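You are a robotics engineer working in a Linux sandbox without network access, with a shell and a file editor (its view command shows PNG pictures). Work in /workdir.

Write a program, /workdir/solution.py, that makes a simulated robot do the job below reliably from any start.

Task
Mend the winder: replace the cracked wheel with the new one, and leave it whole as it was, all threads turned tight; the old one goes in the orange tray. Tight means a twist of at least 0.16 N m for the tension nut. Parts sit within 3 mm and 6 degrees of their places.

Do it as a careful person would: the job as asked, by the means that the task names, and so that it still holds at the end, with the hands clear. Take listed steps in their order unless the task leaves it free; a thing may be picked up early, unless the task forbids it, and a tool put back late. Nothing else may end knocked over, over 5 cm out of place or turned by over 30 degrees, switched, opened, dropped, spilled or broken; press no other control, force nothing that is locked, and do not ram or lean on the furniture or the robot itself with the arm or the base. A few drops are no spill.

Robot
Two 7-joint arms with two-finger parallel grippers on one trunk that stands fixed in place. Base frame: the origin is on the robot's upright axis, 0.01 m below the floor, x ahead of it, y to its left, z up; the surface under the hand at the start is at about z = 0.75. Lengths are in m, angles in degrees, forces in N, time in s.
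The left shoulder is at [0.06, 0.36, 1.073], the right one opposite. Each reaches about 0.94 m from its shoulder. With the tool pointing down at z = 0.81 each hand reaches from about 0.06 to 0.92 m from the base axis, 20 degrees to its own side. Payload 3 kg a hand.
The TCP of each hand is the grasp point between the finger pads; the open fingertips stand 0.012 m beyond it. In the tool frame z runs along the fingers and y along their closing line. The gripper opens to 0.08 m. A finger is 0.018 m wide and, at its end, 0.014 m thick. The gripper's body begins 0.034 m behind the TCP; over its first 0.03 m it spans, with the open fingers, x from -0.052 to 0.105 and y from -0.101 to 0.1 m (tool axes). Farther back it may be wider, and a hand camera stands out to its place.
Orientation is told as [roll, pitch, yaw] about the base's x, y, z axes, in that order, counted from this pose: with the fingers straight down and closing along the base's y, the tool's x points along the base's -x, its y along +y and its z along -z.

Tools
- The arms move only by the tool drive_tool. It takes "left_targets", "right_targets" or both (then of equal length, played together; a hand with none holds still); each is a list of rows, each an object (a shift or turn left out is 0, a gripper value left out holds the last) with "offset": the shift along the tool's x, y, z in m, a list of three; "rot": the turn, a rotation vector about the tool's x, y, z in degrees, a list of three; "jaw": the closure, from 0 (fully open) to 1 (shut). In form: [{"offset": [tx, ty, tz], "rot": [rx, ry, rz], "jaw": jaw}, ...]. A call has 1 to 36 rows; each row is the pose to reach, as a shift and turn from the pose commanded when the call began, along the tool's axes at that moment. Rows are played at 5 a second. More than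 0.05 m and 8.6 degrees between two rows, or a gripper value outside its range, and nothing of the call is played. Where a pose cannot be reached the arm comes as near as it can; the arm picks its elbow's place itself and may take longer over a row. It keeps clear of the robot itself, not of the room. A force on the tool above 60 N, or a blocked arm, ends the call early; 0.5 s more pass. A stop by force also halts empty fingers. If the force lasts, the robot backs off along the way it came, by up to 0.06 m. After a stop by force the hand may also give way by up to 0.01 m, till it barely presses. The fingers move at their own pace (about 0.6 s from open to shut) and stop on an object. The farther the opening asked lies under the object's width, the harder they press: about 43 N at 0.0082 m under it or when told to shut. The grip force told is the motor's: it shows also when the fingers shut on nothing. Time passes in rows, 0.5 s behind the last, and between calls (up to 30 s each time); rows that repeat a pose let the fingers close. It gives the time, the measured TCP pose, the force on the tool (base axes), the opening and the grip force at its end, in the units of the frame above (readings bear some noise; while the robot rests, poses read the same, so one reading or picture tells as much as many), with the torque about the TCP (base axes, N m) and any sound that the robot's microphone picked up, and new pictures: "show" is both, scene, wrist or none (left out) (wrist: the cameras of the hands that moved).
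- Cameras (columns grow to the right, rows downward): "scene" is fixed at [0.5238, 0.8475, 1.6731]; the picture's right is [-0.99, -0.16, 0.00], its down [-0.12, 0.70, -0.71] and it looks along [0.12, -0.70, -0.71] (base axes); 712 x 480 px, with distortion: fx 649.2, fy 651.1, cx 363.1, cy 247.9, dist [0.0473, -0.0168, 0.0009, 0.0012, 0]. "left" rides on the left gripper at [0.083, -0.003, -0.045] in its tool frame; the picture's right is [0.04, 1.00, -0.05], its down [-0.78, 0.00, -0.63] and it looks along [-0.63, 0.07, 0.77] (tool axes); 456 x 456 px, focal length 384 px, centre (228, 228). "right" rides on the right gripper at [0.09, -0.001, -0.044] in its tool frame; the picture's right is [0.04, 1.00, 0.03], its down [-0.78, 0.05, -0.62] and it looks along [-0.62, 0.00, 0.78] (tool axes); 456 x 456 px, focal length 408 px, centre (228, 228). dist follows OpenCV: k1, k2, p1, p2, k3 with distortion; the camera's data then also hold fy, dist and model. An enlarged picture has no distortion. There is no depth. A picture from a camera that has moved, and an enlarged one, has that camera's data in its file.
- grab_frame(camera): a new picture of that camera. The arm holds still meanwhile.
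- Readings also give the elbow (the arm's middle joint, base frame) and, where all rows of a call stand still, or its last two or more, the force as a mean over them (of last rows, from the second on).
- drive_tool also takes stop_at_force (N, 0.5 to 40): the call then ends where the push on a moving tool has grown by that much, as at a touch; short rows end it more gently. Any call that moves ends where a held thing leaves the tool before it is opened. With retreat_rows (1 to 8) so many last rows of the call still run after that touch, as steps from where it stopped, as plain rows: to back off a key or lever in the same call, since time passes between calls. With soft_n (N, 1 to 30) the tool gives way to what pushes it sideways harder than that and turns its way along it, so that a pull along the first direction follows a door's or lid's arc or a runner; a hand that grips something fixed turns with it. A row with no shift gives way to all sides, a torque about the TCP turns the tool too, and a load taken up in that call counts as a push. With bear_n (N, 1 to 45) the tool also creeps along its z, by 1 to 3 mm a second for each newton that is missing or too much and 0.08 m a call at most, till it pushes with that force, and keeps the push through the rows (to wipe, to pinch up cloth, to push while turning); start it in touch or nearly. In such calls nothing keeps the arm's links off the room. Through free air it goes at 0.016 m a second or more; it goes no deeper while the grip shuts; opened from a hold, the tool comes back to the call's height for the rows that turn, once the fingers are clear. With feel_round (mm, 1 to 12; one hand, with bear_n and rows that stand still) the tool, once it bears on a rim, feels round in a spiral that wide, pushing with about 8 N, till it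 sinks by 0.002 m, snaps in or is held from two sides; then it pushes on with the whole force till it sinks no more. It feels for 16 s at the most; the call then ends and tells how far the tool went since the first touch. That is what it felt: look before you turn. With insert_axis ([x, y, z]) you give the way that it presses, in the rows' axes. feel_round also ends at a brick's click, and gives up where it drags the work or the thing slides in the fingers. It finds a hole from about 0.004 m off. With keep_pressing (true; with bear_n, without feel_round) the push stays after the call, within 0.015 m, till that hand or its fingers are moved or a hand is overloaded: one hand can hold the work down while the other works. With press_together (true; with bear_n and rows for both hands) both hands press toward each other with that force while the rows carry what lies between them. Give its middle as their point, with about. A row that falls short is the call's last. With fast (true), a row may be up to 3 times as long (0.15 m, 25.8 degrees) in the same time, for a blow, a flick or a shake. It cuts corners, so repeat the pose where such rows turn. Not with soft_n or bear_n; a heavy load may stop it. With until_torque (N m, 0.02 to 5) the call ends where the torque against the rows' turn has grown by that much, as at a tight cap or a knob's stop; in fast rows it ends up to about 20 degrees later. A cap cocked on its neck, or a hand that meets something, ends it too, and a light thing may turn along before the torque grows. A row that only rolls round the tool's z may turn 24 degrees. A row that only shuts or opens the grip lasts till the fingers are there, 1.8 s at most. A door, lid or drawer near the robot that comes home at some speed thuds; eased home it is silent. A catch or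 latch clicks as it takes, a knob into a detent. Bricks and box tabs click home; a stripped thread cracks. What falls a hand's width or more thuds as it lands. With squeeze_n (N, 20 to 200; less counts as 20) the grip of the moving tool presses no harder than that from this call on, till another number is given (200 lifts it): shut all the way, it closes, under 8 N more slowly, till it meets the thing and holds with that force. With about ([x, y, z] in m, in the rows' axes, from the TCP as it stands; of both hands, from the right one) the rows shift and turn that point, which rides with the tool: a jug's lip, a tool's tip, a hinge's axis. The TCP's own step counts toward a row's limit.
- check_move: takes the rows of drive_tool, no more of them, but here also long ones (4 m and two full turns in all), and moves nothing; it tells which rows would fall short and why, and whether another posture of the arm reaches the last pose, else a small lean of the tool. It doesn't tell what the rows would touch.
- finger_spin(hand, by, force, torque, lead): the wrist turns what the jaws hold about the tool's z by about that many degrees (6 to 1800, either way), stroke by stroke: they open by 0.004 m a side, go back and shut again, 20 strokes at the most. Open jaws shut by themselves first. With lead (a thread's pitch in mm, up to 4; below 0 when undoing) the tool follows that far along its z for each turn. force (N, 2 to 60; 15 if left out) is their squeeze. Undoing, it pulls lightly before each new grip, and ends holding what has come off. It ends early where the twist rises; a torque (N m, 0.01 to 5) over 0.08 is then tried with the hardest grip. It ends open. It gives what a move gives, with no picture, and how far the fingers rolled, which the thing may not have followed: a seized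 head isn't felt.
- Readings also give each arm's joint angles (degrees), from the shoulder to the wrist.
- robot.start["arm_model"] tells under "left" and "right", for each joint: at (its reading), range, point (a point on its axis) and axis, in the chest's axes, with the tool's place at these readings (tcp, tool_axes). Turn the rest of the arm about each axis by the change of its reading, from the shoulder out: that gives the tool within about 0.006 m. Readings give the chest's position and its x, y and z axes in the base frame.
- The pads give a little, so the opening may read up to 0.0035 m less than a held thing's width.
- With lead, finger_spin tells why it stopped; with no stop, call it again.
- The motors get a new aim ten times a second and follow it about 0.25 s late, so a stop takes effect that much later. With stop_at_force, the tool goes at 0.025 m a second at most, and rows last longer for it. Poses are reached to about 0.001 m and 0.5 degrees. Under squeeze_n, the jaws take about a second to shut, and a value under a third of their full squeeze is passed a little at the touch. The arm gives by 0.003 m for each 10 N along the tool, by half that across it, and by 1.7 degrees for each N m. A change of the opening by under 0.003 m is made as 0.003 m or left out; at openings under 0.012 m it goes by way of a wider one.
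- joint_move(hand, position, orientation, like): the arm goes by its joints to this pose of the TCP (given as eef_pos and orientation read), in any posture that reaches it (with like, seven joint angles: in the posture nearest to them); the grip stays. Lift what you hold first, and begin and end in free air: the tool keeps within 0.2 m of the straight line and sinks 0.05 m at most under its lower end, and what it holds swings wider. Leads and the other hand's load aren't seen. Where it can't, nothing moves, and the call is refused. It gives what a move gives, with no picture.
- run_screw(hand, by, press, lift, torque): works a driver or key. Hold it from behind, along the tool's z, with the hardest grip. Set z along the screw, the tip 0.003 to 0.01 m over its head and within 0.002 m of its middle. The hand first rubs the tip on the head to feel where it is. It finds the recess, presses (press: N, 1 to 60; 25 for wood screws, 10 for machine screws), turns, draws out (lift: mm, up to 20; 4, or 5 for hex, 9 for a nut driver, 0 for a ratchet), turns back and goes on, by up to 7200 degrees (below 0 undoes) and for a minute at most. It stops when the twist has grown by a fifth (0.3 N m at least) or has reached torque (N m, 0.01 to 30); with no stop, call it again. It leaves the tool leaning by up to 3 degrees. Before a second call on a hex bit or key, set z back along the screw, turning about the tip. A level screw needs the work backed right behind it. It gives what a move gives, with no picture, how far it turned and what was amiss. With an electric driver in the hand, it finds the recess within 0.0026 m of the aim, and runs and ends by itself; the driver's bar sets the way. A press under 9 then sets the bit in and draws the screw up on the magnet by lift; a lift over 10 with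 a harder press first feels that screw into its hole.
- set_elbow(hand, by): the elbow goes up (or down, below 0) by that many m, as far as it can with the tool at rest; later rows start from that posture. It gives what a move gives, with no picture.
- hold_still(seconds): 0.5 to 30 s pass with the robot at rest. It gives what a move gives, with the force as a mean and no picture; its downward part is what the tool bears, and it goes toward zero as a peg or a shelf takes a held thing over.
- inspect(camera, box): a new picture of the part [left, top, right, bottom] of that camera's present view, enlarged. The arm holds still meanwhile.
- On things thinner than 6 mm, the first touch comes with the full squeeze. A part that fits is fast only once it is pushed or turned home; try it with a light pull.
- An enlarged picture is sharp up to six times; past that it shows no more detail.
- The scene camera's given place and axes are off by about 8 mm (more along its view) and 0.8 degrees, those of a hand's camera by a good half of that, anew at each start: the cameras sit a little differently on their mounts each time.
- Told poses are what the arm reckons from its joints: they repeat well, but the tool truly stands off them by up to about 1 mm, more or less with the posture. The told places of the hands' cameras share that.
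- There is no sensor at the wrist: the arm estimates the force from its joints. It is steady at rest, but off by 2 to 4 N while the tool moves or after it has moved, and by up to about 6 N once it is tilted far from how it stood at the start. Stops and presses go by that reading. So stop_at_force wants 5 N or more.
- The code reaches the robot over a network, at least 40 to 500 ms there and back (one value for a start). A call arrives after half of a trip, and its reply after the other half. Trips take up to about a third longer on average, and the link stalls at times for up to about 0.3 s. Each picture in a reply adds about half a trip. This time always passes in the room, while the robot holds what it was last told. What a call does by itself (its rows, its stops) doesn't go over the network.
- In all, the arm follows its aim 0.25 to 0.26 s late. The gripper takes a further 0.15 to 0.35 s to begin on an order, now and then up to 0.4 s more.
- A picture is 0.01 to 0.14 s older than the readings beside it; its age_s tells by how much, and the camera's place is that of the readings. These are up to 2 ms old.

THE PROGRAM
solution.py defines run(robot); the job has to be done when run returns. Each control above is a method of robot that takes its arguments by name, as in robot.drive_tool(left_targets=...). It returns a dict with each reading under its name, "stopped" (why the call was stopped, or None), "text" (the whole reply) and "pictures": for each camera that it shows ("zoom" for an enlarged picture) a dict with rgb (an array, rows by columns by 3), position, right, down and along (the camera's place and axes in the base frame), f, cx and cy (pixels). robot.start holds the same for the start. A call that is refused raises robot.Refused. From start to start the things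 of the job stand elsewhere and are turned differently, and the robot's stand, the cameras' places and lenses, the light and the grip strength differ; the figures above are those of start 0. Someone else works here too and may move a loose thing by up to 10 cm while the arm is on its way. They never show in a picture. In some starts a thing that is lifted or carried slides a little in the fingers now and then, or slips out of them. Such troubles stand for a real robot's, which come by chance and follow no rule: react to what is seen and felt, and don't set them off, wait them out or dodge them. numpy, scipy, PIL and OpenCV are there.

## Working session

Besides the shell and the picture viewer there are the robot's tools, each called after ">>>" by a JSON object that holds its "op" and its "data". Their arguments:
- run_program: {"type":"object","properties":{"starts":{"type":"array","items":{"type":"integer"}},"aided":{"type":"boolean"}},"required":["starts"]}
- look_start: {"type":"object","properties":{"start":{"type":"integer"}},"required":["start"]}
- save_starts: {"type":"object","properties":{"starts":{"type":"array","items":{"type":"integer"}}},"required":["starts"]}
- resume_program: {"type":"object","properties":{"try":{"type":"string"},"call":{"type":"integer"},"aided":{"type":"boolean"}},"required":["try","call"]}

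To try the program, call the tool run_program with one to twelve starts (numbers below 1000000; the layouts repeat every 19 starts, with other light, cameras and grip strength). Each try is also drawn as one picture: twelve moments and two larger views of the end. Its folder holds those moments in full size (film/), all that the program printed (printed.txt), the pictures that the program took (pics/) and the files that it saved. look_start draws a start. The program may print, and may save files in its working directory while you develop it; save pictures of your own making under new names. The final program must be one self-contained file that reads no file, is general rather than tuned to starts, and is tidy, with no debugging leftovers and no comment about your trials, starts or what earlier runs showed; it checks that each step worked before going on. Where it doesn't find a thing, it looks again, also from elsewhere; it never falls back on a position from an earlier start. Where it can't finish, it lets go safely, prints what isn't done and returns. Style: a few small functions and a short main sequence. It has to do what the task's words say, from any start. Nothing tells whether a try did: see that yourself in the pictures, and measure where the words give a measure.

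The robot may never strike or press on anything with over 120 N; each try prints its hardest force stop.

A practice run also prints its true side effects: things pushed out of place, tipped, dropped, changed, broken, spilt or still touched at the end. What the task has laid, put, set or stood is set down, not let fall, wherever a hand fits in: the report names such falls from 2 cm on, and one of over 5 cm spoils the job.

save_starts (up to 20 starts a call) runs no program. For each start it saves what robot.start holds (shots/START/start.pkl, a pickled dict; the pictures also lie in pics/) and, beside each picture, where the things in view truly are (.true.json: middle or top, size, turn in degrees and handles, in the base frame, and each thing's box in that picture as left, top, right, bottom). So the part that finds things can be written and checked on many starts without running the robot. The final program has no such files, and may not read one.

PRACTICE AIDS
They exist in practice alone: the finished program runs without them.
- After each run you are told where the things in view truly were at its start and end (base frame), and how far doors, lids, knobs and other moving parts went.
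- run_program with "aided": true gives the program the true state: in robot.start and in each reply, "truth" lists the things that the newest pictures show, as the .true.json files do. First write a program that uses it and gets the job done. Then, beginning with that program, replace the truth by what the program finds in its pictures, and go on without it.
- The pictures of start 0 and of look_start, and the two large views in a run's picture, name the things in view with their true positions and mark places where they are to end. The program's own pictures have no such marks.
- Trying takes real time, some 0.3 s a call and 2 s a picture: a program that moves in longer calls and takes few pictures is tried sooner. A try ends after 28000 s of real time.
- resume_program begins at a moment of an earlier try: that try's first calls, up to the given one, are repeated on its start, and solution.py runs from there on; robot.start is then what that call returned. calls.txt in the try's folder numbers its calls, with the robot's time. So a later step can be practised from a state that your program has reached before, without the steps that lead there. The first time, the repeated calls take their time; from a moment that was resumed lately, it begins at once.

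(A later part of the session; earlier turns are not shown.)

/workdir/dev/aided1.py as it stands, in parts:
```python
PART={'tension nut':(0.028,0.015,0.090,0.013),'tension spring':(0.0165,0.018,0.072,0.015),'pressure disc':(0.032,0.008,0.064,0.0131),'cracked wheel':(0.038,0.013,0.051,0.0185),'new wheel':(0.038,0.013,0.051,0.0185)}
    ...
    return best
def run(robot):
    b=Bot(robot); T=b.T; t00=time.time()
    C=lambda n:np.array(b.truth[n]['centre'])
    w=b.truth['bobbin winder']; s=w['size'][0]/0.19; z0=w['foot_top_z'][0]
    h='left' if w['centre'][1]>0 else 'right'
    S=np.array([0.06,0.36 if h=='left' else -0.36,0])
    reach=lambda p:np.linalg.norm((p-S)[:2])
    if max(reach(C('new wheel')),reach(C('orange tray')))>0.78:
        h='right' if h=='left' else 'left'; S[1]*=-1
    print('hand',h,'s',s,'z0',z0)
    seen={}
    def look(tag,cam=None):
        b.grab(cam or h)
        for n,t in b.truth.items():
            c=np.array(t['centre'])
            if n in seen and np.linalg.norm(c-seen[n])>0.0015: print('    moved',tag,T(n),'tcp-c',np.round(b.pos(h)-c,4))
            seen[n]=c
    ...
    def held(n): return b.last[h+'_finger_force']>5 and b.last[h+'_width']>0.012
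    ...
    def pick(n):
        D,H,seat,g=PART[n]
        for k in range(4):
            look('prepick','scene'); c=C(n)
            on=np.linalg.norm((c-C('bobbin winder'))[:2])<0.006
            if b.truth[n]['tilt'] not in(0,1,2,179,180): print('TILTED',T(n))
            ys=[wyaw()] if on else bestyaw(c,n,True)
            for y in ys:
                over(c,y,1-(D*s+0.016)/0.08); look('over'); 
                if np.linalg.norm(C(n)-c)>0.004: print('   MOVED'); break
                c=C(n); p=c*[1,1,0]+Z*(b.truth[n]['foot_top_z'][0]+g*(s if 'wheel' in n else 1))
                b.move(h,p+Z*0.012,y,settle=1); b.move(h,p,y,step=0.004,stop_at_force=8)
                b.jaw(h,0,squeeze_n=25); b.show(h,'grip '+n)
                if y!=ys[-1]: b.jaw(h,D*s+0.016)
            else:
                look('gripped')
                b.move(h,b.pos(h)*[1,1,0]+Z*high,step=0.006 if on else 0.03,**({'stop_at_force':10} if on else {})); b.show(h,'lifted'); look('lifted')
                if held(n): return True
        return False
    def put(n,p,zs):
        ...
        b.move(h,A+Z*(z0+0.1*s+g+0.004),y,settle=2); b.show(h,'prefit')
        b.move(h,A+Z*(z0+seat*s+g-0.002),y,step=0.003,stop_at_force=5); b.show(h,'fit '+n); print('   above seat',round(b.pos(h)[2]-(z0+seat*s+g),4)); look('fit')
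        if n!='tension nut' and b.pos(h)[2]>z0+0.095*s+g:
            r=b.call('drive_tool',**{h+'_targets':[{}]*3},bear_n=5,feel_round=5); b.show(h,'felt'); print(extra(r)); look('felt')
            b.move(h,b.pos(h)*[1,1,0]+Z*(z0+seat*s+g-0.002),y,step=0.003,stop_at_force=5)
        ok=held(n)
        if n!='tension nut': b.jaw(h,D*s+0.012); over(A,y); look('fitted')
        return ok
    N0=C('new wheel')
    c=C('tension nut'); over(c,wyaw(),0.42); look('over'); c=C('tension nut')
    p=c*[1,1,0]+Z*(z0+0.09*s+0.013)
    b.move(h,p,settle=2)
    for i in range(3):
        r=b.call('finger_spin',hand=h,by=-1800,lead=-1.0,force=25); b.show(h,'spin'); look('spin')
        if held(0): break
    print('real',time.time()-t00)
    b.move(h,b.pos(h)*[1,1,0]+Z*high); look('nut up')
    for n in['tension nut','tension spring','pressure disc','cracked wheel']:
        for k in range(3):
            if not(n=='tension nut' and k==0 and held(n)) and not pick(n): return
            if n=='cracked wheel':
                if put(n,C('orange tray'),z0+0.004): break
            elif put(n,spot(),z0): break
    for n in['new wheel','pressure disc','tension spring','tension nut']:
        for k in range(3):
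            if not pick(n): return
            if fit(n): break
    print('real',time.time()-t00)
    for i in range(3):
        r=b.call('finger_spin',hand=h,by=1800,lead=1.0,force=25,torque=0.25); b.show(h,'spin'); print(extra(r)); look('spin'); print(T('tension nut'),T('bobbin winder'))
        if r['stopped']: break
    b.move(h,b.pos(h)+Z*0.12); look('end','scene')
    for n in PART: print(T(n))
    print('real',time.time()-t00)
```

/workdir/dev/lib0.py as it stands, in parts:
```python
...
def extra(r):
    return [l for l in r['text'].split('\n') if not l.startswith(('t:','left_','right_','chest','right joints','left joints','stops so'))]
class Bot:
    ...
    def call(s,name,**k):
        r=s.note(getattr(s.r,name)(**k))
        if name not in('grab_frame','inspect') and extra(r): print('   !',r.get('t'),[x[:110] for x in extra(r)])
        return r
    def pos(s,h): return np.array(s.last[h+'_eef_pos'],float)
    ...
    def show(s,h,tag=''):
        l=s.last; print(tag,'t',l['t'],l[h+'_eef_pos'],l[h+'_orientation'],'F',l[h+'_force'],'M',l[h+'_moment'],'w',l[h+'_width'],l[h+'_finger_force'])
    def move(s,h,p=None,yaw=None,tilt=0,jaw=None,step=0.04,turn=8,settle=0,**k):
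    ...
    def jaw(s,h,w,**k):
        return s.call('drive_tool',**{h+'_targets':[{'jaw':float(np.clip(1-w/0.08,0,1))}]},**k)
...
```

>>> {"op": "run_program", "data": {"starts": [5,7,14,16], "aided": true}}

```text
start 5: the program ran to its end; ended at 561 s after 179 calls; force stops 7, the hardest at 97 N; side effects: scrap tray was pushed out of place; picture: runs/009_start5/film.png
truly, at the start (base frame, m): bobbin winder middle [0.421, 0.009, 0.784], turned -80.0 degrees; new wheel middle [0.646, -0.092, 0.74], turned 167.0 degrees; pressure disc middle [0.421, 0.009, 0.803], turned -80.0 degrees; tension spring middle [0.421, 0.009, 0.816], turned -80.0 degrees; tension nut middle [0.421, 0.009, 0.833], turned -80.0 degrees; cracked wheel middle [0.421, 0.009, 0.792], turned -80.0 degrees; orange tray top [0.574, 0.131, 0.737], turned -112.0 degrees; orange tray middle [0.574, 0.131, 0.745], turned -112.0 degrees; cone holder middle [0.662, -0.369, 0.751], turned -110.0 degrees; binding nut middle [0.419, 0.398, 0.756], turned -67.0 degrees; binding strip middle [0.533, 0.446, 0.753], turned -67.0 degrees; leaflet middle [0.842, 0.148, 0.863], turned -70.0 degrees; card rest middle [0.463, 0.464, 0.741], turned -67.0 degrees
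truly, at the end (base frame, m): bobbin winder middle [0.581, 0.221, 0.784], turned 155.0 degrees; new wheel middle [0.531, 0.214, 0.784], turned 55.0 degrees; pressure disc middle [0.581, 0.221, 0.803], turned 173.0 degrees; tension spring middle [0.581, 0.221, 0.816], turned 160.0 degrees; tension nut middle [0.581, 0.221, 0.833], turned 156.0 degrees; cracked wheel middle [0.581, 0.222, 0.792], turned 160.0 degrees; orange tray top [0.616, 0.396, 0.737], turned -113.0 degrees; orange tray middle [0.616, 0.396, 0.745], turned -113.0 degrees; leaflet middle [0.844, 0.148, 0.863], turned -70.0 degrees; binding nut middle [0.419, 0.405, 0.756], turned -63.0 degrees; binding strip middle [0.53, 0.46, 0.753], turned -64.0 degrees; card rest middle [0.46, 0.475, 0.741], turned -63.0 degrees; cream cotton swatch middle [0.38, 0.484, 0.751], turned -63.0 degrees; purple lining swatch middle [0.524, 0.555, 0.751], turned -64.0 degrees; cone holder middle [0.662, -0.369, 0.751], turned -110.0 degrees
t ('tension nut', [0.583, 0.219, 0.84], -34.0, 0, [0.832, 0.848]) tcp-c [0.0004 0.0003 0.0055]
    moved fit ('cracked wheel', [0.583, 0.22, 0.792], -100.0, 0, [0.785, 0.799]) tcp-c [ 0.0004 -0.0007  0.0535]
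real 490.7334039211273
   ! 456.7 ['fingers rolled: 1130.0', 'strokes: 7']
spin t 456.7 [0.5823, 0.2203, 0.8437] [0.0, 0.9, 113.3] F [-1.6, 1.1, 0.8] M [0.05, -0.21, -0.2] w 0.0434 0.1
['fingers rolled: 1130.0', 'strokes: 7']
    moved spin ('bobbin winder', [0.581, 0.221, 0.784], 155.0, 0, [0.733, 0.836]) tcp-c [ 0.0013 -0.0007  0.0597]
    moved spin ('new wheel', [0.531, 0.214, 0.784], 55.0, 0, [0.777, 0.79]) tcp-c [0.0513 0.0063 0.0597]
    moved spin ('pressure disc', [0.582, 0.221, 0.803], 173.0, 0, [0.799, 0.807]) tcp-c [ 0.0003 -0.0007  0.0407]
    moved spin ('tension spring', [0.581, 0.221, 0.816], 160.0, 0, [0.807, 0.825]) tcp-c [ 0.0013 -0.0007  0.0277]
    moved spin ('tension nut', [0.581, 0.221, 0.837], -83.0, 0, [0.829, 0.845]) tcp-c [ 0.0013 -0.0007  0.0067]
    moved spin ('cracked wheel', [0.582, 0.222, 0.792], 160.0, 0, [0.785, 0.799]) tcp-c [ 0.0003 -0.0017  0.0517]
('tension nut', [0.581, 0.221, 0.837], -83.0, 0, [0.829, 0.845]) ('bobbin winder', [0.581, 0.221, 0.784], 155.0, 0, [0.733, 0.836])
   ! 521.4 ['fingers rolled: 900.0', 'strokes: 6']
spin t 521.4 [0.5816, 0.2209, 0.8427] [0.3, 0.0, 112.7] F [-1.3, 0.3, 0.8] M [0.08, -0.2, -0.05] w 0.0426 0.1
['fingers rolled: 900.0', 'strokes: 6']
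    moved spin ('tension nut', [0.581, 0.221, 0.834], 97.0, 0, [0.827, 0.842]) tcp-c [ 0.0006 -0.0001  0.0087]
('tension nut', [0.581, 0.221, 0.834], 97.0, 0, [0.827, 0.842]) ('bobbin winder', [0.581, 0.221, 0.784], 155.0, 0, [0.733, 0.836])
   ! 559.3 ['fingers rolled: 302.0', 'strokes: 4', 'stopped: the twist at the wrist rose to the torque asked for']
spin t 559.3 [0.5817, 0.2204, 0.8426] [-0.3, -0.3, -143.1] F [-1.0, 1.3, -0.8] M [-0.02, -0.34, -0.07] w 0.043 0.1
['fingers rolled: 302.0', 'strokes: 4', 'stopped: the twist at the wrist rose to the torque asked for']
('tension nut', [0.581, 0.221, 0.833], 156.0, 0, [0.826, 0.841]) ('bobbin winder', [0.581, 0.221, 0.784], 155.0, 0, [0.733, 0.836])
('tension nut', [0.581, 0.221, 0.833], 156.0, 0, [0.826, 0.841])
('tension spring', [0.581, 0.221, 0.816], 160.0, 0, [0.807, 0.825])
('pressure disc', [0.581, 0.221, 0.803], 173.0, 0, [0.799, 0.807])
('cracked wheel', [0.581, 0.222, 0.792], 160.0, 0, [0.785, 0.799])
('new wheel', [0.531, 0.214, 0.784], 55.0, 0, [0.777, 0.79])
real 694.2173254489899

start 7: the program ran to its end; ended at 628 s after 212 calls; force stops 3, the hardest at 88 N; side effects: none; picture: runs/009_start7/film.png
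truly, at the start (base frame, m): bobbin winder middle [0.646, 0.209, 0.792], turned -30.0 degrees; new wheel middle [0.716, 0.065, 0.748], turned -106.0 degrees; pressure disc middle [0.646, 0.209, 0.809], turned -30.0 degrees; tension spring middle [0.646, 0.209, 0.822], turned -30.0 degrees; tension nut middle [0.646, 0.209, 0.839], turned -30.0 degrees; cracked wheel middle [0.646, 0.209, 0.799], turned -30.0 degrees; orange tray top [0.565, 0.382, 0.745], turned -63.0 degrees; binding strip middle [0.55, 0.543, 0.761], turned -99.0 degrees; orange tray middle [0.565, 0.382, 0.754], turned -63.0 degrees; card rest middle [0.506, 0.596, 0.749], turned -99.0 degrees; purple lining swatch middle [0.598, 0.629, 0.758], turned -99.0 degrees; cream cotton swatch middle [0.452, 0.651, 0.758], turned -99.0 degrees
truly, at the end (base frame, m): bobbin winder middle [0.534, 0.389, 0.813], turned -120.0 degrees; new wheel middle [0.544, 0.353, 0.812], turned -67.0 degrees; pressure disc middle [0.533, 0.389, 0.831], turned -147.0 degrees; tension spring middle [0.533, 0.387, 0.843], turned -63.0 degrees; tension nut middle [0.534, 0.389, 0.86], turned -119.0 degrees; cracked wheel middle [0.534, 0.389, 0.82], turned -123.0 degrees; orange tray middle [0.545, 0.39, 0.754], turned -62.0 degrees; card rest middle [0.506, 0.596, 0.749], turned -99.0 degrees; purple lining swatch middle [0.598, 0.629, 0.758], turned -99.0 degrees; leaflet middle [0.906, 0.247, 0.871], turned -82.0 degrees
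t ('cracked wheel', [0.531, 0.39, 0.82], -104.0, 0, [0.814, 0.827]) tcp-c [ 0.0008 -0.0006  0.0514]
real 623.2193460464478
   ! 522.3 ['fingers rolled: 1120.0', 'strokes: 7']
spin t 522.3 [0.5334, 0.3898, 0.8691] [-0.8, -0.2, 129.1] F [0.4, 1.4, -2.4] M [-0.38, 0.17, -0.19] w 0.0417 0.1
['fingers rolled: 1120.0', 'strokes: 7']
    moved spin ('bobbin winder', [0.534, 0.39, 0.813], -110.0, 0, [0.763, 0.863]) tcp-c [-0.0006 -0.0002  0.0561]
    moved spin ('new wheel', [0.55, 0.356, 0.812], -57.0, 0, [0.806, 0.819]) tcp-c [-0.0166  0.0338  0.0571]
    moved spin ('pressure disc', [0.533, 0.39, 0.831], -137.0, 0, [0.827, 0.835]) tcp-c [ 0.0004 -0.0002  0.0381]
    moved spin ('tension spring', [0.533, 0.388, 0.843], -54.0, 0, [0.835, 0.852]) tcp-c [0.0004 0.0018 0.0261]
    moved spin ('tension nut', [0.534, 0.39, 0.863], -96.0, 0, [0.856, 0.871]) tcp-c [-0.0006 -0.0002  0.0061]
    moved spin ('cracked wheel', [0.534, 0.39, 0.82], -113.0, 0, [0.814, 0.827]) tcp-c [-0.0006 -0.0002  0.0491]
('tension nut', [0.534, 0.39, 0.863], -96.0, 0, [0.856, 0.871]) ('bobbin winder', [0.534, 0.39, 0.813], -110.0, 0, [0.763, 0.863])
   ! 589.0 ['fingers rolled: 900.0', 'strokes: 6']
spin t 589.0 [0.5338, 0.389, 0.8664] [-0.1, 0.1, 129.1] F [-0.3, -0.6, -1.5] M [-0.09, 0.2, 0.02] w 0.0417 0.1
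['fingers rolled: 900.0', 'strokes: 6']
    moved spin ('tension nut', [0.534, 0.39, 0.861], 84.0, 0, [0.853, 0.868]) tcp-c [-0.0002 -0.001   0.0054]
('tension nut', [0.534, 0.39, 0.861], 84.0, 0, [0.853, 0.868]) ('bobbin winder', [0.534, 0.39, 0.813], -110.0, 0, [0.763, 0.863])
   ! 625.9 ['fingers rolled: 184.0', 'strokes: 4', 'stopped: the twist at the wrist rose to the torque asked for']
spin t 625.9 [0.5335, 0.3897, 0.8656] [0.3, 0.0, -74.9] F [0.1, 0.8, -1.5] M [-0.2, 0.25, 0.01] w 0.0417 0.0
['fingers rolled: 184.0', 'strokes: 4', 'stopped: the twist at the wrist rose to the torque asked for']
    moved spin ('new wheel', [0.544, 0.353, 0.812], -67.0, 0, [0.806, 0.819]) tcp-c [-0.0105  0.0367  0.0536]
('tension nut', [0.534, 0.389, 0.86], -119.0, 0, [0.853, 0.868]) ('bobbin winder', [0.534, 0.389, 0.813], -120.0, 0, [0.763, 0.863])
('tension nut', [0.534, 0.389, 0.86], -119.0, 0, [0.853, 0.868])
('tension spring', [0.533, 0.387, 0.843], -63.0, 0, [0.835, 0.852])
('pressure disc', [0.533, 0.389, 0.831], -147.0, 0, [0.827, 0.835])
('cracked wheel', [0.534, 0.389, 0.82], -123.0, 0, [0.814, 0.827])
('new wheel', [0.544, 0.353, 0.812], -67.0, 0, [0.806, 0.819])
real 845.4132013320923

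start 14: the program ran to its end; ended at 356 s after 158 calls; force stops 5, the hardest at 100 N; side effects: scrap tray was pushed out of place; winder nut is still touched; picture: runs/009_start14/film.png
truly, at the start (base frame, m): bobbin winder middle [0.703, 0.151, 0.799], turned -114.0 degrees; new wheel middle [0.597, 0.002, 0.753], turned -11.0 degrees; pressure disc middle [0.703, 0.151, 0.818], turned -114.0 degrees; tension spring middle [0.703, 0.151, 0.832], turned -114.0 degrees; tension nut middle [0.703, 0.151, 0.85], turned -114.0 degrees; cracked wheel middle [0.703, 0.151, 0.807], turned -114.0 degrees; orange tray top [0.581, 0.376, 0.75], turned -70.0 degrees; orange tray middle [0.581, 0.376, 0.759], turned -70.0 degrees; binding nut middle [0.54, 0.57, 0.769], turned -121.0 degrees; binding strip middle [0.643, 0.507, 0.766], turned -121.0 degrees; card rest middle [0.618, 0.571, 0.754], turned -121.0 degrees; cream cotton swatch middle [0.584, 0.641, 0.763], turned -121.0 degrees; purple lining swatch middle [0.717, 0.56, 0.763], turned -121.0 degrees
truly, at the end (base frame, m): bobbin winder middle [0.523, 0.423, 0.822], turned -114.0 degrees; new wheel middle [0.529, 0.37, 0.821], turned 11.0 degrees; pressure disc middle [0.522, 0.422, 0.841], turned -67.0 degrees; tension spring middle [0.521, 0.422, 0.854], turned -106.0 degrees; tension nut middle [0.521, 0.423, 0.879], turned -63.0 degrees; cracked wheel middle [0.522, 0.423, 0.829], turned -82.0 degrees; orange tray middle [0.544, 0.424, 0.76], turned -89.0 degrees; binding strip middle [0.67, 0.572, 0.761], turned -115.0 degrees; card rest middle [0.63, 0.602, 0.754], turned -115.0 degrees; cream cotton swatch middle [0.589, 0.666, 0.763], turned -115.0 degrees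; purple lining swatch middle [0.73, 0.599, 0.763], turned -115.0 degrees; swatch book back middle [0.521, 0.765, 0.766], turned -91.0 degrees; leaflet middle [0.937, 0.225, 0.886], turned -76.0 degrees
[-0.0684 -0.1499  0.1311]
    moved over ('cream cotton swatch', [0.588, 0.662, 0.763], -116.0, 0, [0.762, 0.765]) tcp-c [-0.0284 -0.2149  0.1221]
    moved over ('purple lining swatch', [0.728, 0.593, 0.763], -116.0, 0, [0.762, 0.765]) tcp-c [-0.1684 -0.1459  0.1221]
   MOVED
TILTED ('pressure disc', [0.548, 0.472, 0.843], -51.0, 16, [0.833, 0.853])
    moved over ('bobbin winder', [0.548, 0.441, 0.821], -106.0, 0, [0.768, 0.874]) tcp-c [-0.0002  0.0321  0.0658]
    moved over ('new wheel', [0.561, 0.39, 0.82], 18.0, 0, [0.813, 0.827]) tcp-c [-0.0132  0.0831  0.0668]
    moved over ('pressure disc', [0.548, 0.441, 0.84], -60.0, 0, [0.836, 0.844]) tcp-c [-0.0002  0.0321  0.0468]
    moved over ('tension spring', [0.547, 0.441, 0.854], -99.0, 0, [0.844, 0.863]) tcp-c [0.0008 0.0321 0.0328]
    moved over ('tension nut', [0.548, 0.441, 0.878], -47.0, 0, [0.87, 0.886]) tcp-c [-0.0002  0.0321  0.0088]
    moved over ('cracked wheel', [0.548, 0.441, 0.829], -75.0, 0, [0.822, 0.836]) tcp-c [-0.0002  0.0321  0.0578]
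    moved over ('orange tray', [0.545, 0.425, 0.759], -89.0, 0, [0.746, 0.771]) tcp-c [0.0028 0.0481 0.1278]
    moved over ('binding nut', [0.554, 0.591, 0.769], -115.0, 0, [0.762, 0.775]) tcp-c [-0.0062 -0.1179  0.1178]
    moved over ('binding strip', [0.67, 0.572, 0.761], -115.0, 13, [0.751, 0.772]) tcp-c [-0.1222 -0.0989  0.1258]
    moved over ('card rest', [0.63, 0.602, 0.754], -115.0, 0, [0.746, 0.762]) tcp-c [-0.0822 -0.1289  0.1328]
    moved over ('cream cotton swatch', [0.589, 0.666, 0.763], -115.0, 0, [0.762, 0.765]) tcp-c [-0.0412 -0.1929  0.1238]
    moved over ('purple lining swatch', [0.73, 0.599, 0.763], -115.0, 0, [0.762, 0.765]) tcp-c [-0.1822 -0.1259  0.1238]
   MOVED
    moved over ('bobbin winder', [0.523, 0.423, 0.822], -114.0, 2, [0.766, 0.878]) tcp-c [0.0269 0.0174 0.0652]
    moved over ('new wheel', [0.529, 0.37, 0.821], 11.0, 2, [0.814, 0.829]) tcp-c [0.0209 0.0704 0.0662]
    moved over ('pressure disc', [0.522, 0.422, 0.841], -67.0, 2, [0.836, 0.845]) tcp-c [0.0279 0.0184 0.0462]
    moved over ('tension spring', [0.521, 0.422, 0.854], -106.0, 2, [0.844, 0.864]) tcp-c [0.0289 0.0184 0.0332]
    moved over ('tension nut', [0.521, 0.423, 0.879], -63.0, 2, [0.87, 0.887]) tcp-c [0.0289 0.0174 0.0082]
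    moved over ('cracked wheel', [0.522, 0.423, 0.829], -82.0, 2, [0.822, 0.837]) tcp-c [0.0279 0.0174 0.0582]
    moved over ('orange tray', [0.544, 0.424, 0.76], -89.0, 2, [0.746, 0.774]) tcp-c [0.0059 0.0164 0.1272]
   MOVED

start 16: the program ran to its end; ended at 346 s after 131 calls; force stops 0; side effects: none; picture: runs/009_start16/film.png
truly, at the start (base frame, m): bobbin winder middle [0.555, -0.003, 0.786], turned -54.0 degrees; new wheel middle [0.73, -0.199, 0.741], turned 94.0 degrees; pressure disc middle [0.555, -0.003, 0.805], turned -54.0 degrees; tension spring middle [0.555, -0.003, 0.819], turned -54.0 degrees; tension nut middle [0.555, -0.003, 0.836], turned -54.0 degrees; cracked wheel middle [0.555, -0.003, 0.794], turned -54.0 degrees; orange tray top [0.561, 0.184, 0.738], turned -81.0 degrees; orange tray middle [0.561, 0.184, 0.746], turned -81.0 degrees; binding strip middle [0.624, 0.436, 0.754], turned -82.0 degrees; card rest middle [0.563, 0.47, 0.742], turned -82.0 degrees; cone holder middle [0.818, -0.462, 0.752], turned -71.0 degrees; cone pad middle [0.782, -0.572, 0.738], turned -80.0 degrees; leaflet middle [0.883, -0.021, 0.86], turned -92.0 degrees
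truly, at the end (base frame, m): bobbin winder middle [0.555, -0.003, 0.786], turned -54.0 degrees; new wheel middle [0.73, -0.199, 0.741], turned 94.0 degrees; pressure disc middle [0.64, -0.214, 0.738], turned -96.0 degrees; tension spring middle [0.535, -0.214, 0.743], turned -63.0 degrees; tension nut middle [0.73, -0.094, 0.742], turned -64.0 degrees; cracked wheel middle [0.561, 0.184, 0.744], turned -43.0 degrees; orange tray top [0.561, 0.184, 0.738], turned -81.0 degrees; orange tray middle [0.561, 0.184, 0.746], turned -81.0 degrees; binding strip middle [0.624, 0.436, 0.754], turned -82.0 degrees; card rest middle [0.563, 0.47, 0.742], turned -82.0 degrees; leaflet middle [0.883, -0.021, 0.86], turned -92.0 degrees
arm can: row 1 (row 1: the arm would meet the other arm; sho']
grip new wheel t 312.8 [0.5634, 0.1784, 0.8737] [-0.2, -0.1, 46.1] F [0.0, -1.7, 1.9] M [0.11, -0.05, -0.05] w 0.0 0.1
lifted t 314.2 [0.5634, 0.1784, 0.8737] [-0.2, -0.1, 46.1] F [-0.1, -1.5, 1.7] M [0.08, -0.05, -0.05] w 0.0 0.2
   ! 316.4 ['right hand out of reach, approached as far as the arm can: row 1 (row 1: the arm would meet the other arm; sho']
   ! 317.7 ['right hand out of reach, approached as far as the arm can: row 1 (row 1: the arm would meet the other arm; sho']
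   ! 318.7 ['right hand out of reach, approached as far as the arm can: row 1 (row 1: the arm would meet the other arm; sho']
grip new wheel t 321.3 [0.5634, 0.1784, 0.8736] [-0.2, -0.1, 46.1] F [0.0, -1.6, 1.8] M [0.1, -0.04, -0.06] w 0.0 6.0
   ! 323.6 ['right hand out of reach, approached as far as the arm can: row 1 (row 1: the arm would meet the other arm; sho']
   ! 324.9 ['right hand out of reach, approached as far as the arm can: row 1 (row 1: the arm would meet the other arm; sho']
   ! 325.9 ['right hand out of reach, approached as far as the arm can: row 1 (row 1: the arm would meet the other arm; sho']
grip new wheel t 328.4 [0.5634, 0.1784, 0.8737] [-0.2, -0.1, 46.1] F [0.1, -1.6, 1.8] M [0.1, -0.03, -0.04] w 0.0 2.7
lifted t 329.8 [0.5634, 0.1784, 0.8737] [-0.2, -0.1, 46.1] F [0.1, -1.5, 1.9] M [0.08, -0.03, -0.05] w 0.0 3.7
   ! 332.0 ['right hand out of reach, approached as far as the arm can: row 1 (row 1: the arm would meet the other arm; sho']
   ! 333.4 ['right hand out of reach, approached as far as the arm can: row 1 (row 1: the arm would meet the other arm; sho']
   ! 334.3 ['right hand out of reach, approached as far as the arm can: row 1 (row 1: the arm would meet the other arm; sho']
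grip new wheel t 337.1 [0.5634, 0.1784, 0.8737] [-0.2, -0.1, 46.1] F [0.0, -1.6, 1.9] M [0.1, -0.05, -0.05] w 0.0 0.1
   ! 339.6 ['right hand out of reach, approached as far as the arm can: row 1 (row 1: the arm would meet the other arm; sho']
   ! 340.9 ['right hand out of reach, approached as far as the arm can: row 1 (row 1: the arm would meet the other arm; sho']
   ! 341.9 ['right hand out of reach, approached as far as the arm can: row 1 (row 1: the arm would meet the other arm; sho']
grip new wheel t 344.5 [0.5634, 0.1784, 0.8737] [-0.2, -0.1, 46.1] F [0.0, -1.5, 2.0] M [0.07, -0.03, -0.05] w 0.0 0.2
lifted t 345.9 [0.5634, 0.1784, 0.8737] [-0.2, -0.1, 46.1] F [0.0, -1.6, 1.9] M [0.1, -0.03, -0.04] w 0.0 0.0
```

```bash
cd /workdir; for s in 5 7 14 16; do echo == $s; grep -m1 hand runs/009_start$s/printed.txt; grep -m1 -A6 "grip cracked" runs/009_start$s/printed.txt | cut -c1-170; grep -n "left the tool\|sound\|MOVED" runs/009_start$s/printed.txt | head -5| cut -c1-170; done
```

```text
== 5
hand left s 1.0263157894736843 z0 0.733
grip cracked wheel t 268.6 [0.5719, 0.0016, 0.8245] [0.1, 0.0, -36.9] F [-1.0, 0.6, 1.0] M [0.02, -0.18, -0.05] w 0.031 24.8
   ! 270.3 ['stopped in row 4 (left hand): the force on the tool changed by as much as was asked; the commanded pose now li']
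lifted t 270.3 [0.5719, 0.0012, 0.8317] [0.1, -0.1, -36.9] F [-1.0, 1.3, 0.2] M [-0.07, -0.17, 0.01] w 0.0307 22.9
    moved lifted ('pressure disc', [0.572, 0.002, 0.818], -111.0, 5, [0.813, 0.824]) tcp-c [-0.0001 -0.0008  0.0137]
    moved lifted ('tension spring', [0.572, -0.002, 0.832], -104.0, 5, [0.822, 0.842]) tcp-c [-0.0001  0.0032 -0.0003]
   ! 271.8 ['stopped in row 2 (left hand): the held thing left the tool; the commanded pose is now the measured one']
    moved carried ('bobbin winder', [0.597, 0.154, 0.827], -111.0, 10, [0.758, 0.895]) tcp-c [0.0046 0.0097 0.0463]
67:   MOVED
74:   ! 254.5 ['stopped in row 2 (left hand): the held thing left the tool; the commanded pose is now the measured one']
97:   ! 271.8 ['stopped in row 2 (left hand): the held thing left the tool; the commanded pose is now the measured one']
105:   ! 274.9 ['stopped in row 3 (left hand): the held thing left the tool; the commanded pose is now the measured one']
158:   ! 342.5 ['stopped in row 1 (left hand): the held thing left the tool; the commanded pose is now the measured one']
== 7
hand left s 0.9947368421052631 z0 0.742
grip cracked wheel t 292.4 [0.7109, 0.1851, 0.8184] [0.1, -0.1, 3.3] F [-0.5, 0.0, -1.1] M [-0.11, 0.17, 0.0] w 0.03 22.3
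   ! 294.1 ['stopped in row 3 (left hand): the force on the tool changed by as much as was asked; the commanded pose now li']
lifted t 294.1 [0.7104, 0.185, 0.8251] [0.1, -0.1, 3.3] F [1.2, 1.3, -1.7] M [-0.28, 0.31, -0.06] w 0.0296 21.9
    moved lifted ('pressure disc', [0.711, 0.185, 0.816], -69.0, 0, [0.812, 0.82]) tcp-c [-0.0006  0.      0.0091]
    moved lifted ('tension spring', [0.711, 0.183, 0.829], 4.0, 0, [0.82, 0.838]) tcp-c [-0.0006  0.002  -0.0039]
    moved carried ('bobbin winder', [0.565, 0.381, 0.837], -89.0, 1, [0.787, 0.888]) tcp-c [ 0.0005 -0.0005  0.0449]
    moved carried ('pressure disc', [0.565, 0.38, 0.855], -70.0, 1, [0.851, 0.859]) tcp-c [0.0005 0.0005 0.0269]
15:   ! 219.6 ['stopped in row 1 (left hand): the held thing left the tool; the commanded pose is now the measured one']
20:   ! 233.3 ['stopped in row 1 (left hand): the held thing left the tool; the commanded pose is now the measured one']
25:   ! 245.7 ['stopped in row 1 (left hand): the held thing left the tool; the commanded pose is now the measured one']
58:   ! 280.2 ['stopped in row 3 (left hand): the held thing left the tool; the commanded pose is now the measured one']
78:   ! 300.6 ['stopped in row 3 (left hand): the held thing left the tool; the commanded pose is now the measured one']
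== 14
hand left s 1.0578947368421052 z0 0.746
grip cracked wheel t 287.4 [0.5559, 0.2158, 0.8442] [-0.1, 0.2, -20.0] F [-0.9, -0.2, 1.7] M [-0.08, -0.1, 0.04] w 0.0317 21.6
    moved gripped ('pressure disc', [0.556, 0.216, 0.83], -92.0, 7, [0.824, 0.837]) tcp-c [-0.0001 -0.0002  0.0142]
   ! 288.4 ['stopped in row 2 (left hand): the held thing left the tool; the commanded pose is now the measured one']
lifted t 288.4 [0.5556, 0.2162, 0.8525] [0.2, 0.2, -20.0] F [-0.2, 0.3, -0.2] M [-0.19, -0.02, -0.06] w 0.0221 0.6
    moved lifted ('pressure disc', [0.557, 0.214, 0.83], -92.0, 7, [0.823, 0.837]) tcp-c [-0.0014  0.0022  0.0225]
    moved lifted ('tension spring', [0.559, 0.215, 0.844], -127.0, 7, [0.833, 0.855]) tcp-c [-0.0034  0.0012  0.0085]
    moved prepick ('tension spring', [0.558, 0.214, 0.845], -128.0, 1, [0.835, 0.855]) tcp-c [-0.0024  0.0022  0.0075]
15:   ! 224.7 ['stopped in row 2 (left hand): the held thing left the tool; the commanded pose is now the measured one']
24:   ! 234.4 ['stopped in row 1 (left hand): the held thing left the tool; the commanded pose is now the measured one']
28:   ! 243.6 ['stopped in row 3 (left hand): the held thing left the tool; the commanded pose is now the measured one']
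60:   MOVED
66:   ! 272.0 ['stopped in row 2 (left hand): the held thing left the tool; the commanded pose is now the measured one']
== 16
hand right s 1.0473684210526317 z0 0.734
grip cracked wheel t 268.5 [0.5553, -0.0032, 0.8066] [0.3, 0.0, 35.9] F [-0.9, 0.8, 2.2] M [-0.1, -0.16, 0.07] w 0.0387 22.7
lifted t 272.3 [0.5552, -0.0033, 0.8734] [-0.2, -0.1, 35.9] F [-1.4, -0.1, 1.3] M [0.01, -0.1, -0.3] w 0.0387 22.9
    moved lifted ('cracked wheel', [0.555, -0.003, 0.861], -54.0, 0, [0.854, 0.868]) tcp-c [ 0.0002 -0.0003  0.0124]
    moved carried ('cracked wheel', [0.561, 0.184, 0.862], -43.0, 0, [0.855, 0.869]) tcp-c [-0.0001 -0.0003  0.0122]
   ! 278.5 ['stopped in row 7 (right hand): the force on the tool changed by as much as was asked; the commanded pose now l']
put cracked wheel t 278.5 [0.5614, 0.1842, 0.7574] [-0.2, -0.1, 47.3] F [0.7, -1.1, 2.2] M [0.18, 0.35, 0.01] w 0.0387 23.0
    moved put ('cracked wheel', [0.561, 0.184, 0.744], -43.0, 0, [0.738, 0.751]) tcp-c [-0.0003 -0.0006  0.0622]
```

```bash
cd /workdir && sed '/grip cracked/q' runs/009_start5/printed.txt | sed 's/the force on the tool changed.*/TOUCH/; s/M \[[^]]*\]//' | cut -c1-150
```

```text
hand left s 1.0263157894736843 z0 0.733
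   ! 77.5 ['fingers rolled: -811.0', 'strokes: 6']
spin t 77.5 [0.421, 0.0096, 0.8405] [-0.3, 0.1, 100.6] F [-1.2, 0.9, -0.1]  w 0.0442 0.0
    moved spin ('tension nut', [0.421, 0.01, 0.836], 12.0, 0, [0.828, 0.844]) tcp-c [ 0.     -0.0004  0.0045]
   ! 140.8 ['fingers rolled: -710.0', 'strokes: 5']
spin t 140.8 [0.4212, 0.009, 0.8423] [0.4, 0.0, 91.3] F [-1.6, 1.1, 0.5]  w 0.0442 0.0
    moved spin ('tension nut', [0.421, 0.01, 0.838], 3.0, 0, [0.83, 0.846]) tcp-c [ 0.0002 -0.001   0.0043]
   ! 204.4 ['fingers rolled: -720.0', 'strokes: 5']
spin t 204.4 [0.4209, 0.009, 0.8448] [-0.3, 0.3, 91.2] F [-0.5, 0.7, 0.9]  w 0.0442 0.0
    moved spin ('tension nut', [0.421, 0.01, 0.84], 2.0, 0, [0.832, 0.848]) tcp-c [-0.0001 -0.001   0.0048]
real 220.25518250465393
grip tension nut t 212.9 [0.4206, 0.0099, 0.845] [0.2, -0.3, 10.0] F [-0.5, -1.1, 0.2]  w 0.0278 22.9
   ! 214.3 ['stopped in row 2 (left hand): TOUCH
lifted t 214.3 [0.4194, 0.0122, 0.845] [0.3, -0.2, 10.1] F [-5.4, 6.0, 1.5]  w 0.0278 22.4
    moved lifted ('bobbin winder', [0.419, 0.013, 0.784], -80.0, 0, [0.733, 0.836]) tcp-c [ 0.0004 -0.0008  0.061 ]
    moved lifted ('pressure disc', [0.42, 0.013, 0.803], -80.0, 0, [0.799, 0.807]) tcp-c [-0.0006 -0.0008  0.042 ]
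    moved lifted ('tension spring', [0.42, 0.013, 0.816], -80.0, 0, [0.807, 0.825]) tcp-c [-0.0006 -0.0008  0.029 ]
    moved lifted ('tension nut', [0.419, 0.013, 0.84], 3.0, 0, [0.832, 0.848]) tcp-c [ 0.0004 -0.0008  0.005 ]
    moved lifted ('cracked wheel', [0.42, 0.013, 0.792], -80.0, 0, [0.785, 0.799]) tcp-c [-0.0006 -0.0008  0.053 ]
    moved carried ('bobbin winder', [0.58, -0.004, 0.808], -132.0, 1, [0.755, 0.86]) tcp-c [-0.0007  0.0004  0.0634]
    moved carried ('pressure disc', [0.579, -0.004, 0.826], -132.0, 1, [0.822, 0.831]) tcp-c [0.0003 0.0004 0.0454]
    moved carried ('tension spring', [0.579, -0.004, 0.839], -132.0, 1, [0.83, 0.849]) tcp-c [0.0003 0.0004 0.0324]
    moved carried ('tension nut', [0.579, -0.003, 0.863], -48.0, 1, [0.855, 0.871]) tcp-c [ 0.0003 -0.0006  0.0084]
    moved carried ('cracked wheel', [0.579, -0.004, 0.815], -132.0, 1, [0.808, 0.822]) tcp-c [0.0003 0.0004 0.0564]
    moved carried ('orange tray', [0.59, 0.121, 0.745], -102.0, 0, [0.733, 0.757]) tcp-c [-0.0107 -0.1246  0.1264]
    moved carried ('cone holder', [0.785, -0.344, 0.751], -19.0, 0, [0.733, 0.769]) tcp-c [-0.2057  0.3404  0.1204]
   ! 218.6 ['stopped in row 2 (left hand): the force on the tool passed its limit at 60 N (the readings are from after the ']
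   ! 219.8 ['stopped in row 2 (left hand): TOUCH
put tension nut t 219.8 [0.581, -0.0077, 0.8596] [0.9, -0.4, -35.3] F [-0.7, 1.3, -13.7]  w 0.0277 24.7
   ! 223.0 ['stopped in row 2 (left hand): the force on the tool passed its limit at 71 N (the readings are from after the ']
    moved put ('bobbin winder', [0.583, -0.001, 0.796], -133.0, 7, [0.731, 0.861]) tcp-c [-0.0035 -0.0044  0.0307]
    moved put ('pressure disc', [0.582, -0.004, 0.814], -133.0, 7, [0.807, 0.821]) tcp-c [-0.0025 -0.0014  0.0127]
    moved put ('tension spring', [0.582, -0.006, 0.828], -133.0, 7, [0.817, 0.838]) tcp-c [-0.0025  0.0006 -0.0013]
    moved put ('tension nut', [0.581, -0.008, 0.851], -50.0, 7, [0.841, 0.862]) tcp-c [-0.0015  0.0026 -0.0243]
    moved put ('cracked wheel', [0.582, -0.003, 0.804], -133.0, 7, [0.794, 0.814]) tcp-c [-0.0025 -0.0024  0.0227]
    moved put ('orange tray', [0.592, 0.127, 0.745], -101.0, 0, [0.733, 0.757]) tcp-c [-0.0125 -0.1324  0.0817]
TILTED ('tension spring', [0.582, -0.006, 0.828], -133.0, 7, [0.817, 0.838])
grip tension spring t 230.2 [0.582, -0.0067, 0.8328] [-0.1, 0.4, -43.4] F [-2.0, 1.0, 3.9]  w 0.016 25.6
    moved gripped ('bobbin winder', [0.581, -0.003, 0.796], -132.0, 7, [0.731, 0.861]) tcp-c [ 0.001  -0.0037  0.0368]
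    moved gripped ('pressure disc', [0.58, -0.006, 0.814], -128.0, 7, [0.807, 0.821]) tcp-c [ 0.002  -0.0007  0.0188]
    moved gripped ('tension nut', [0.579, -0.01, 0.851], -49.0, 7, [0.841, 0.861]) tcp-c [ 0.003   0.0033 -0.0182]
    moved gripped ('cracked wheel', [0.581, -0.005, 0.803], -129.0, 7, [0.794, 0.813]) tcp-c [ 0.001  -0.0017  0.0298]
   ! 231.8 ['stopped in row 3 (left hand): TOUCH
lifted t 231.8 [0.5812, -0.007, 0.837] [0.0, 0.5, -43.5] F [-3.0, 0.1, -0.6]  w 0.016 25.9
    moved lifted ('tension spring', [0.582, -0.007, 0.833], -115.0, 3, [0.823, 0.843]) tcp-c [-0.0008  0.      0.004 ]
    moved carried ('bobbin winder', [0.575, -0.006, 0.833], -125.0, 2, [0.778, 0.889]) tcp-c [0.0019 0.002  0.0433]
    moved carried ('pressure disc', [0.575, -0.007, 0.852], -120.0, 2, [0.847, 0.857]) tcp-c [0.0019 0.003  0.0243]
    moved carried ('tension spring', [0.578, -0.004, 0.872], -107.0, 1, [0.862, 0.881]) tcp-c [-0.0011  0.      0.0043]
    moved carried ('tension nut', [0.576, -0.005, 0.889], -45.0, 2, [0.881, 0.897]) tcp-c [ 0.0009  0.001  -0.0127]
    moved carried ('cracked wheel', [0.575, -0.007, 0.841], -122.0, 2, [0.833, 0.849]) tcp-c [0.0019 0.003  0.0353]
   ! 235.6 ['stopped in row 4 (left hand): the force on the tool passed its limit at 72 N (the readings are from after the ']
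   ! 236.9 ['stopped in row 4 (left hand): TOUCH
put tension spring t 236.9 [0.585, -0.0063, 0.8376] [-0.2, -1.4, -34.8] F [-3.1, 0.5, -4.7]  w 0.0158 25.0
   ! 241.6 ['stopped in row 2 (left hand): the force on the tool passed its limit at 72 N (the readings are from after the ']
    moved put ('bobbin winder', [0.583, -0.002, 0.797], -123.0, 8, [0.731, 0.862]) tcp-c [ 0.0035 -0.0036  0.0329]
    moved put ('pressure disc', [0.583, -0.005, 0.815], -111.0, 9, [0.808, 0.822]) tcp-c [ 0.0035 -0.0006  0.0149]
    moved put ('tension spring', [0.584, -0.008, 0.828], -103.0, 9, [0.818, 0.839]) tcp-c [0.0025 0.0024 0.0019]
    moved put ('tension nut', [0.582, -0.009, 0.852], -47.0, 8, [0.841, 0.862]) tcp-c [ 0.0045  0.0034 -0.0221]
    moved put ('cracked wheel', [0.583, -0.003, 0.804], -114.0, 9, [0.794, 0.815]) tcp-c [ 0.0035 -0.0026  0.0259]
    moved put ('orange tray', [0.596, 0.144, 0.745], -101.0, 0, [0.733, 0.757]) tcp-c [-0.0095 -0.1496  0.0849]
TILTED ('pressure disc', [0.583, -0.004, 0.815], -111.0, 8, [0.808, 0.822])
    moved over ('bobbin winder', [0.577, -0.008, 0.784], -121.0, 0, [0.733, 0.836]) tcp-c [0.0066 0.004  0.0959]
    moved over ('pressure disc', [0.577, -0.008, 0.803], -110.0, 0, [0.799, 0.807]) tcp-c [0.0066 0.004  0.0769]
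    moved over ('tension spring', [0.574, -0.008, 0.816], -105.0, 0, [0.807, 0.825]) tcp-c [0.0096 0.004  0.0639]
    moved over ('tension nut', [0.577, -0.008, 0.84], -50.0, 0, [0.832, 0.848]) tcp-c [0.0066 0.004  0.0399]
    moved over ('cracked wheel', [0.577, -0.008, 0.792], -112.0, 0, [0.785, 0.799]) tcp-c [0.0066 0.004  0.0879]
   MOVED
    moved prepick ('orange tray', [0.599, 0.158, 0.745], -101.0, 0, [0.733, 0.757]) tcp-c [-0.0154 -0.162   0.1349]
grip pressure disc t 251.1 [0.5773, -0.0088, 0.8135] [0.0, -0.4, -31.2] F [-1.4, 0.9, 4.0]  w 0.0312 22.1
   ! 252.6 ['stopped in row 3 (left hand): TOUCH
lifted t 252.6 [0.5771, -0.0083, 0.8202] [0.0, -0.4, -31.2] F [-0.7, 1.3, -0.5]  w 0.031 22.3
    moved lifted ('pressure disc', [0.577, -0.008, 0.809], -109.0, 0, [0.805, 0.813]) tcp-c [ 0.0001 -0.0003  0.0112]
    moved lifted ('tension spring', [0.574, -0.008, 0.823], -104.0, 0, [0.813, 0.832]) tcp-c [ 0.0031 -0.0003 -0.0028]
   ! 254.5 ['stopped in row 2 (left hand): the held thing left the tool; the commanded pose is now the measured one']
    moved carried ('bobbin winder', [0.571, -0.001, 0.828], -126.0, 0, [0.776, 0.88]) tcp-c [ 0.001  -0.0016  0.0454]
    moved carried ('pressure disc', [0.571, -0.001, 0.846], -111.0, 0, [0.842, 0.85]) tcp-c [ 0.001  -0.0016  0.0274]
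    moved carried ('tension spring', [0.569, 0.0, 0.86], -110.0, 0, [0.85, 0.869]) tcp-c [ 0.003  -0.0026  0.0134]
    moved carried ('tension nut', [0.571, -0.002, 0.883], -49.0, 0, [0.876, 0.891]) tcp-c [ 0.001  -0.0006 -0.0096]
    moved carried ('cracked wheel', [0.571, -0.001, 0.836], -117.0, 0, [0.829, 0.842]) tcp-c [ 0.001  -0.0016  0.0374]
   ! 257.6 ['stopped in row 3 (left hand): the force on the tool passed its limit at 86 N (the readings are from after the ']
   ! 258.8 ['stopped in row 3 (left hand): TOUCH
put pressure disc t 258.8 [0.5866, -0.0089, 0.8301] [1.2, -2.1, -35.0] F [-1.9, 0.8, 1.2]  w 0.016 25.5
   ! 261.2 ['stopped in row 1 (left hand): the force on the tool passed its limit at 60 N (the readings are from after the ']
    moved put ('bobbin winder', [0.573, 0.003, 0.794], -127.0, 6, [0.732, 0.857]) tcp-c [ 0.0102 -0.0113  0.0306]
    moved put ('pressure disc', [0.572, 0.001, 0.812], -114.0, 6, [0.806, 0.818]) tcp-c [ 0.0112 -0.0093  0.0126]
    moved put ('tension spring', [0.572, -0.003, 0.825], -108.0, 6, [0.815, 0.836]) tcp-c [ 0.0112 -0.0053 -0.0004]
    moved put ('tension nut', [0.572, -0.003, 0.849], -52.0, 6, [0.84, 0.859]) tcp-c [ 0.0112 -0.0053 -0.0244]
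    moved put ('cracked wheel', [0.572, 0.002, 0.802], -120.0, 6, [0.792, 0.811]) tcp-c [ 0.0112 -0.0103  0.0226]
    moved put ('orange tray', [0.601, 0.163, 0.745], -101.0, 0, [0.733, 0.757]) tcp-c [-0.0178 -0.1713  0.0796]
TILTED ('cracked wheel', [0.572, 0.002, 0.802], -120.0, 6, [0.792, 0.811])
   ! 266.8 ['stopped in row 3 (left hand): TOUCH
grip cracked wheel t 268.6 [0.5719, 0.0016, 0.8245] [0.1, 0.0, -36.9] F [-1.0, 0.6, 1.0]  w 0.031 24.8
```

```bash
cd /workdir && python3 - <<'E'
s=open('dev/aided1.py').read()
s=s.replace("def run(robot):\n","def run(robot):\n    import contextlib\n    with open('log.txt','w') as f, contextlib.redirect_stdout(f): job(robot)\ndef job(robot):\n")
s=s.replace("if n in seen and np","if (n in PART or n in('bobbin winder','orange tray','leaflet')) and n in seen and np")
s=s.replace("    N0=C('new wheel')\n","    N0=C('new wheel'); o='left' if h=='right' else 'right'; b.move(o,[0.38,0.5 if o=='left' else -0.5,1.1])\n")
s=s.replace("for i in range(3):\n        r=b.call('finger_spin'","for i in range(7):\n        r=b.call('finger_spin'")
s=s.replace("                if held(n): return True\n","                if held(n) and b.pos(h)[2]<high-0.01: print('BLOCKED'); b.jaw(h,D*s+0.012); continue\n                if held(n): return True\n")
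s=s.replace("if n=='leaflet'","if n=='leaflet'").replace("b.show(h,'spin'); look('spin')\n","b.show(h,'spin')\n").replace("print(extra(r)); look('spin');","look('spin');")
open('dev/aided1.py','w').write(s)
E
cat dev/lib0.py dev/aided1.py > solution.py
```

```text
(no output)
```

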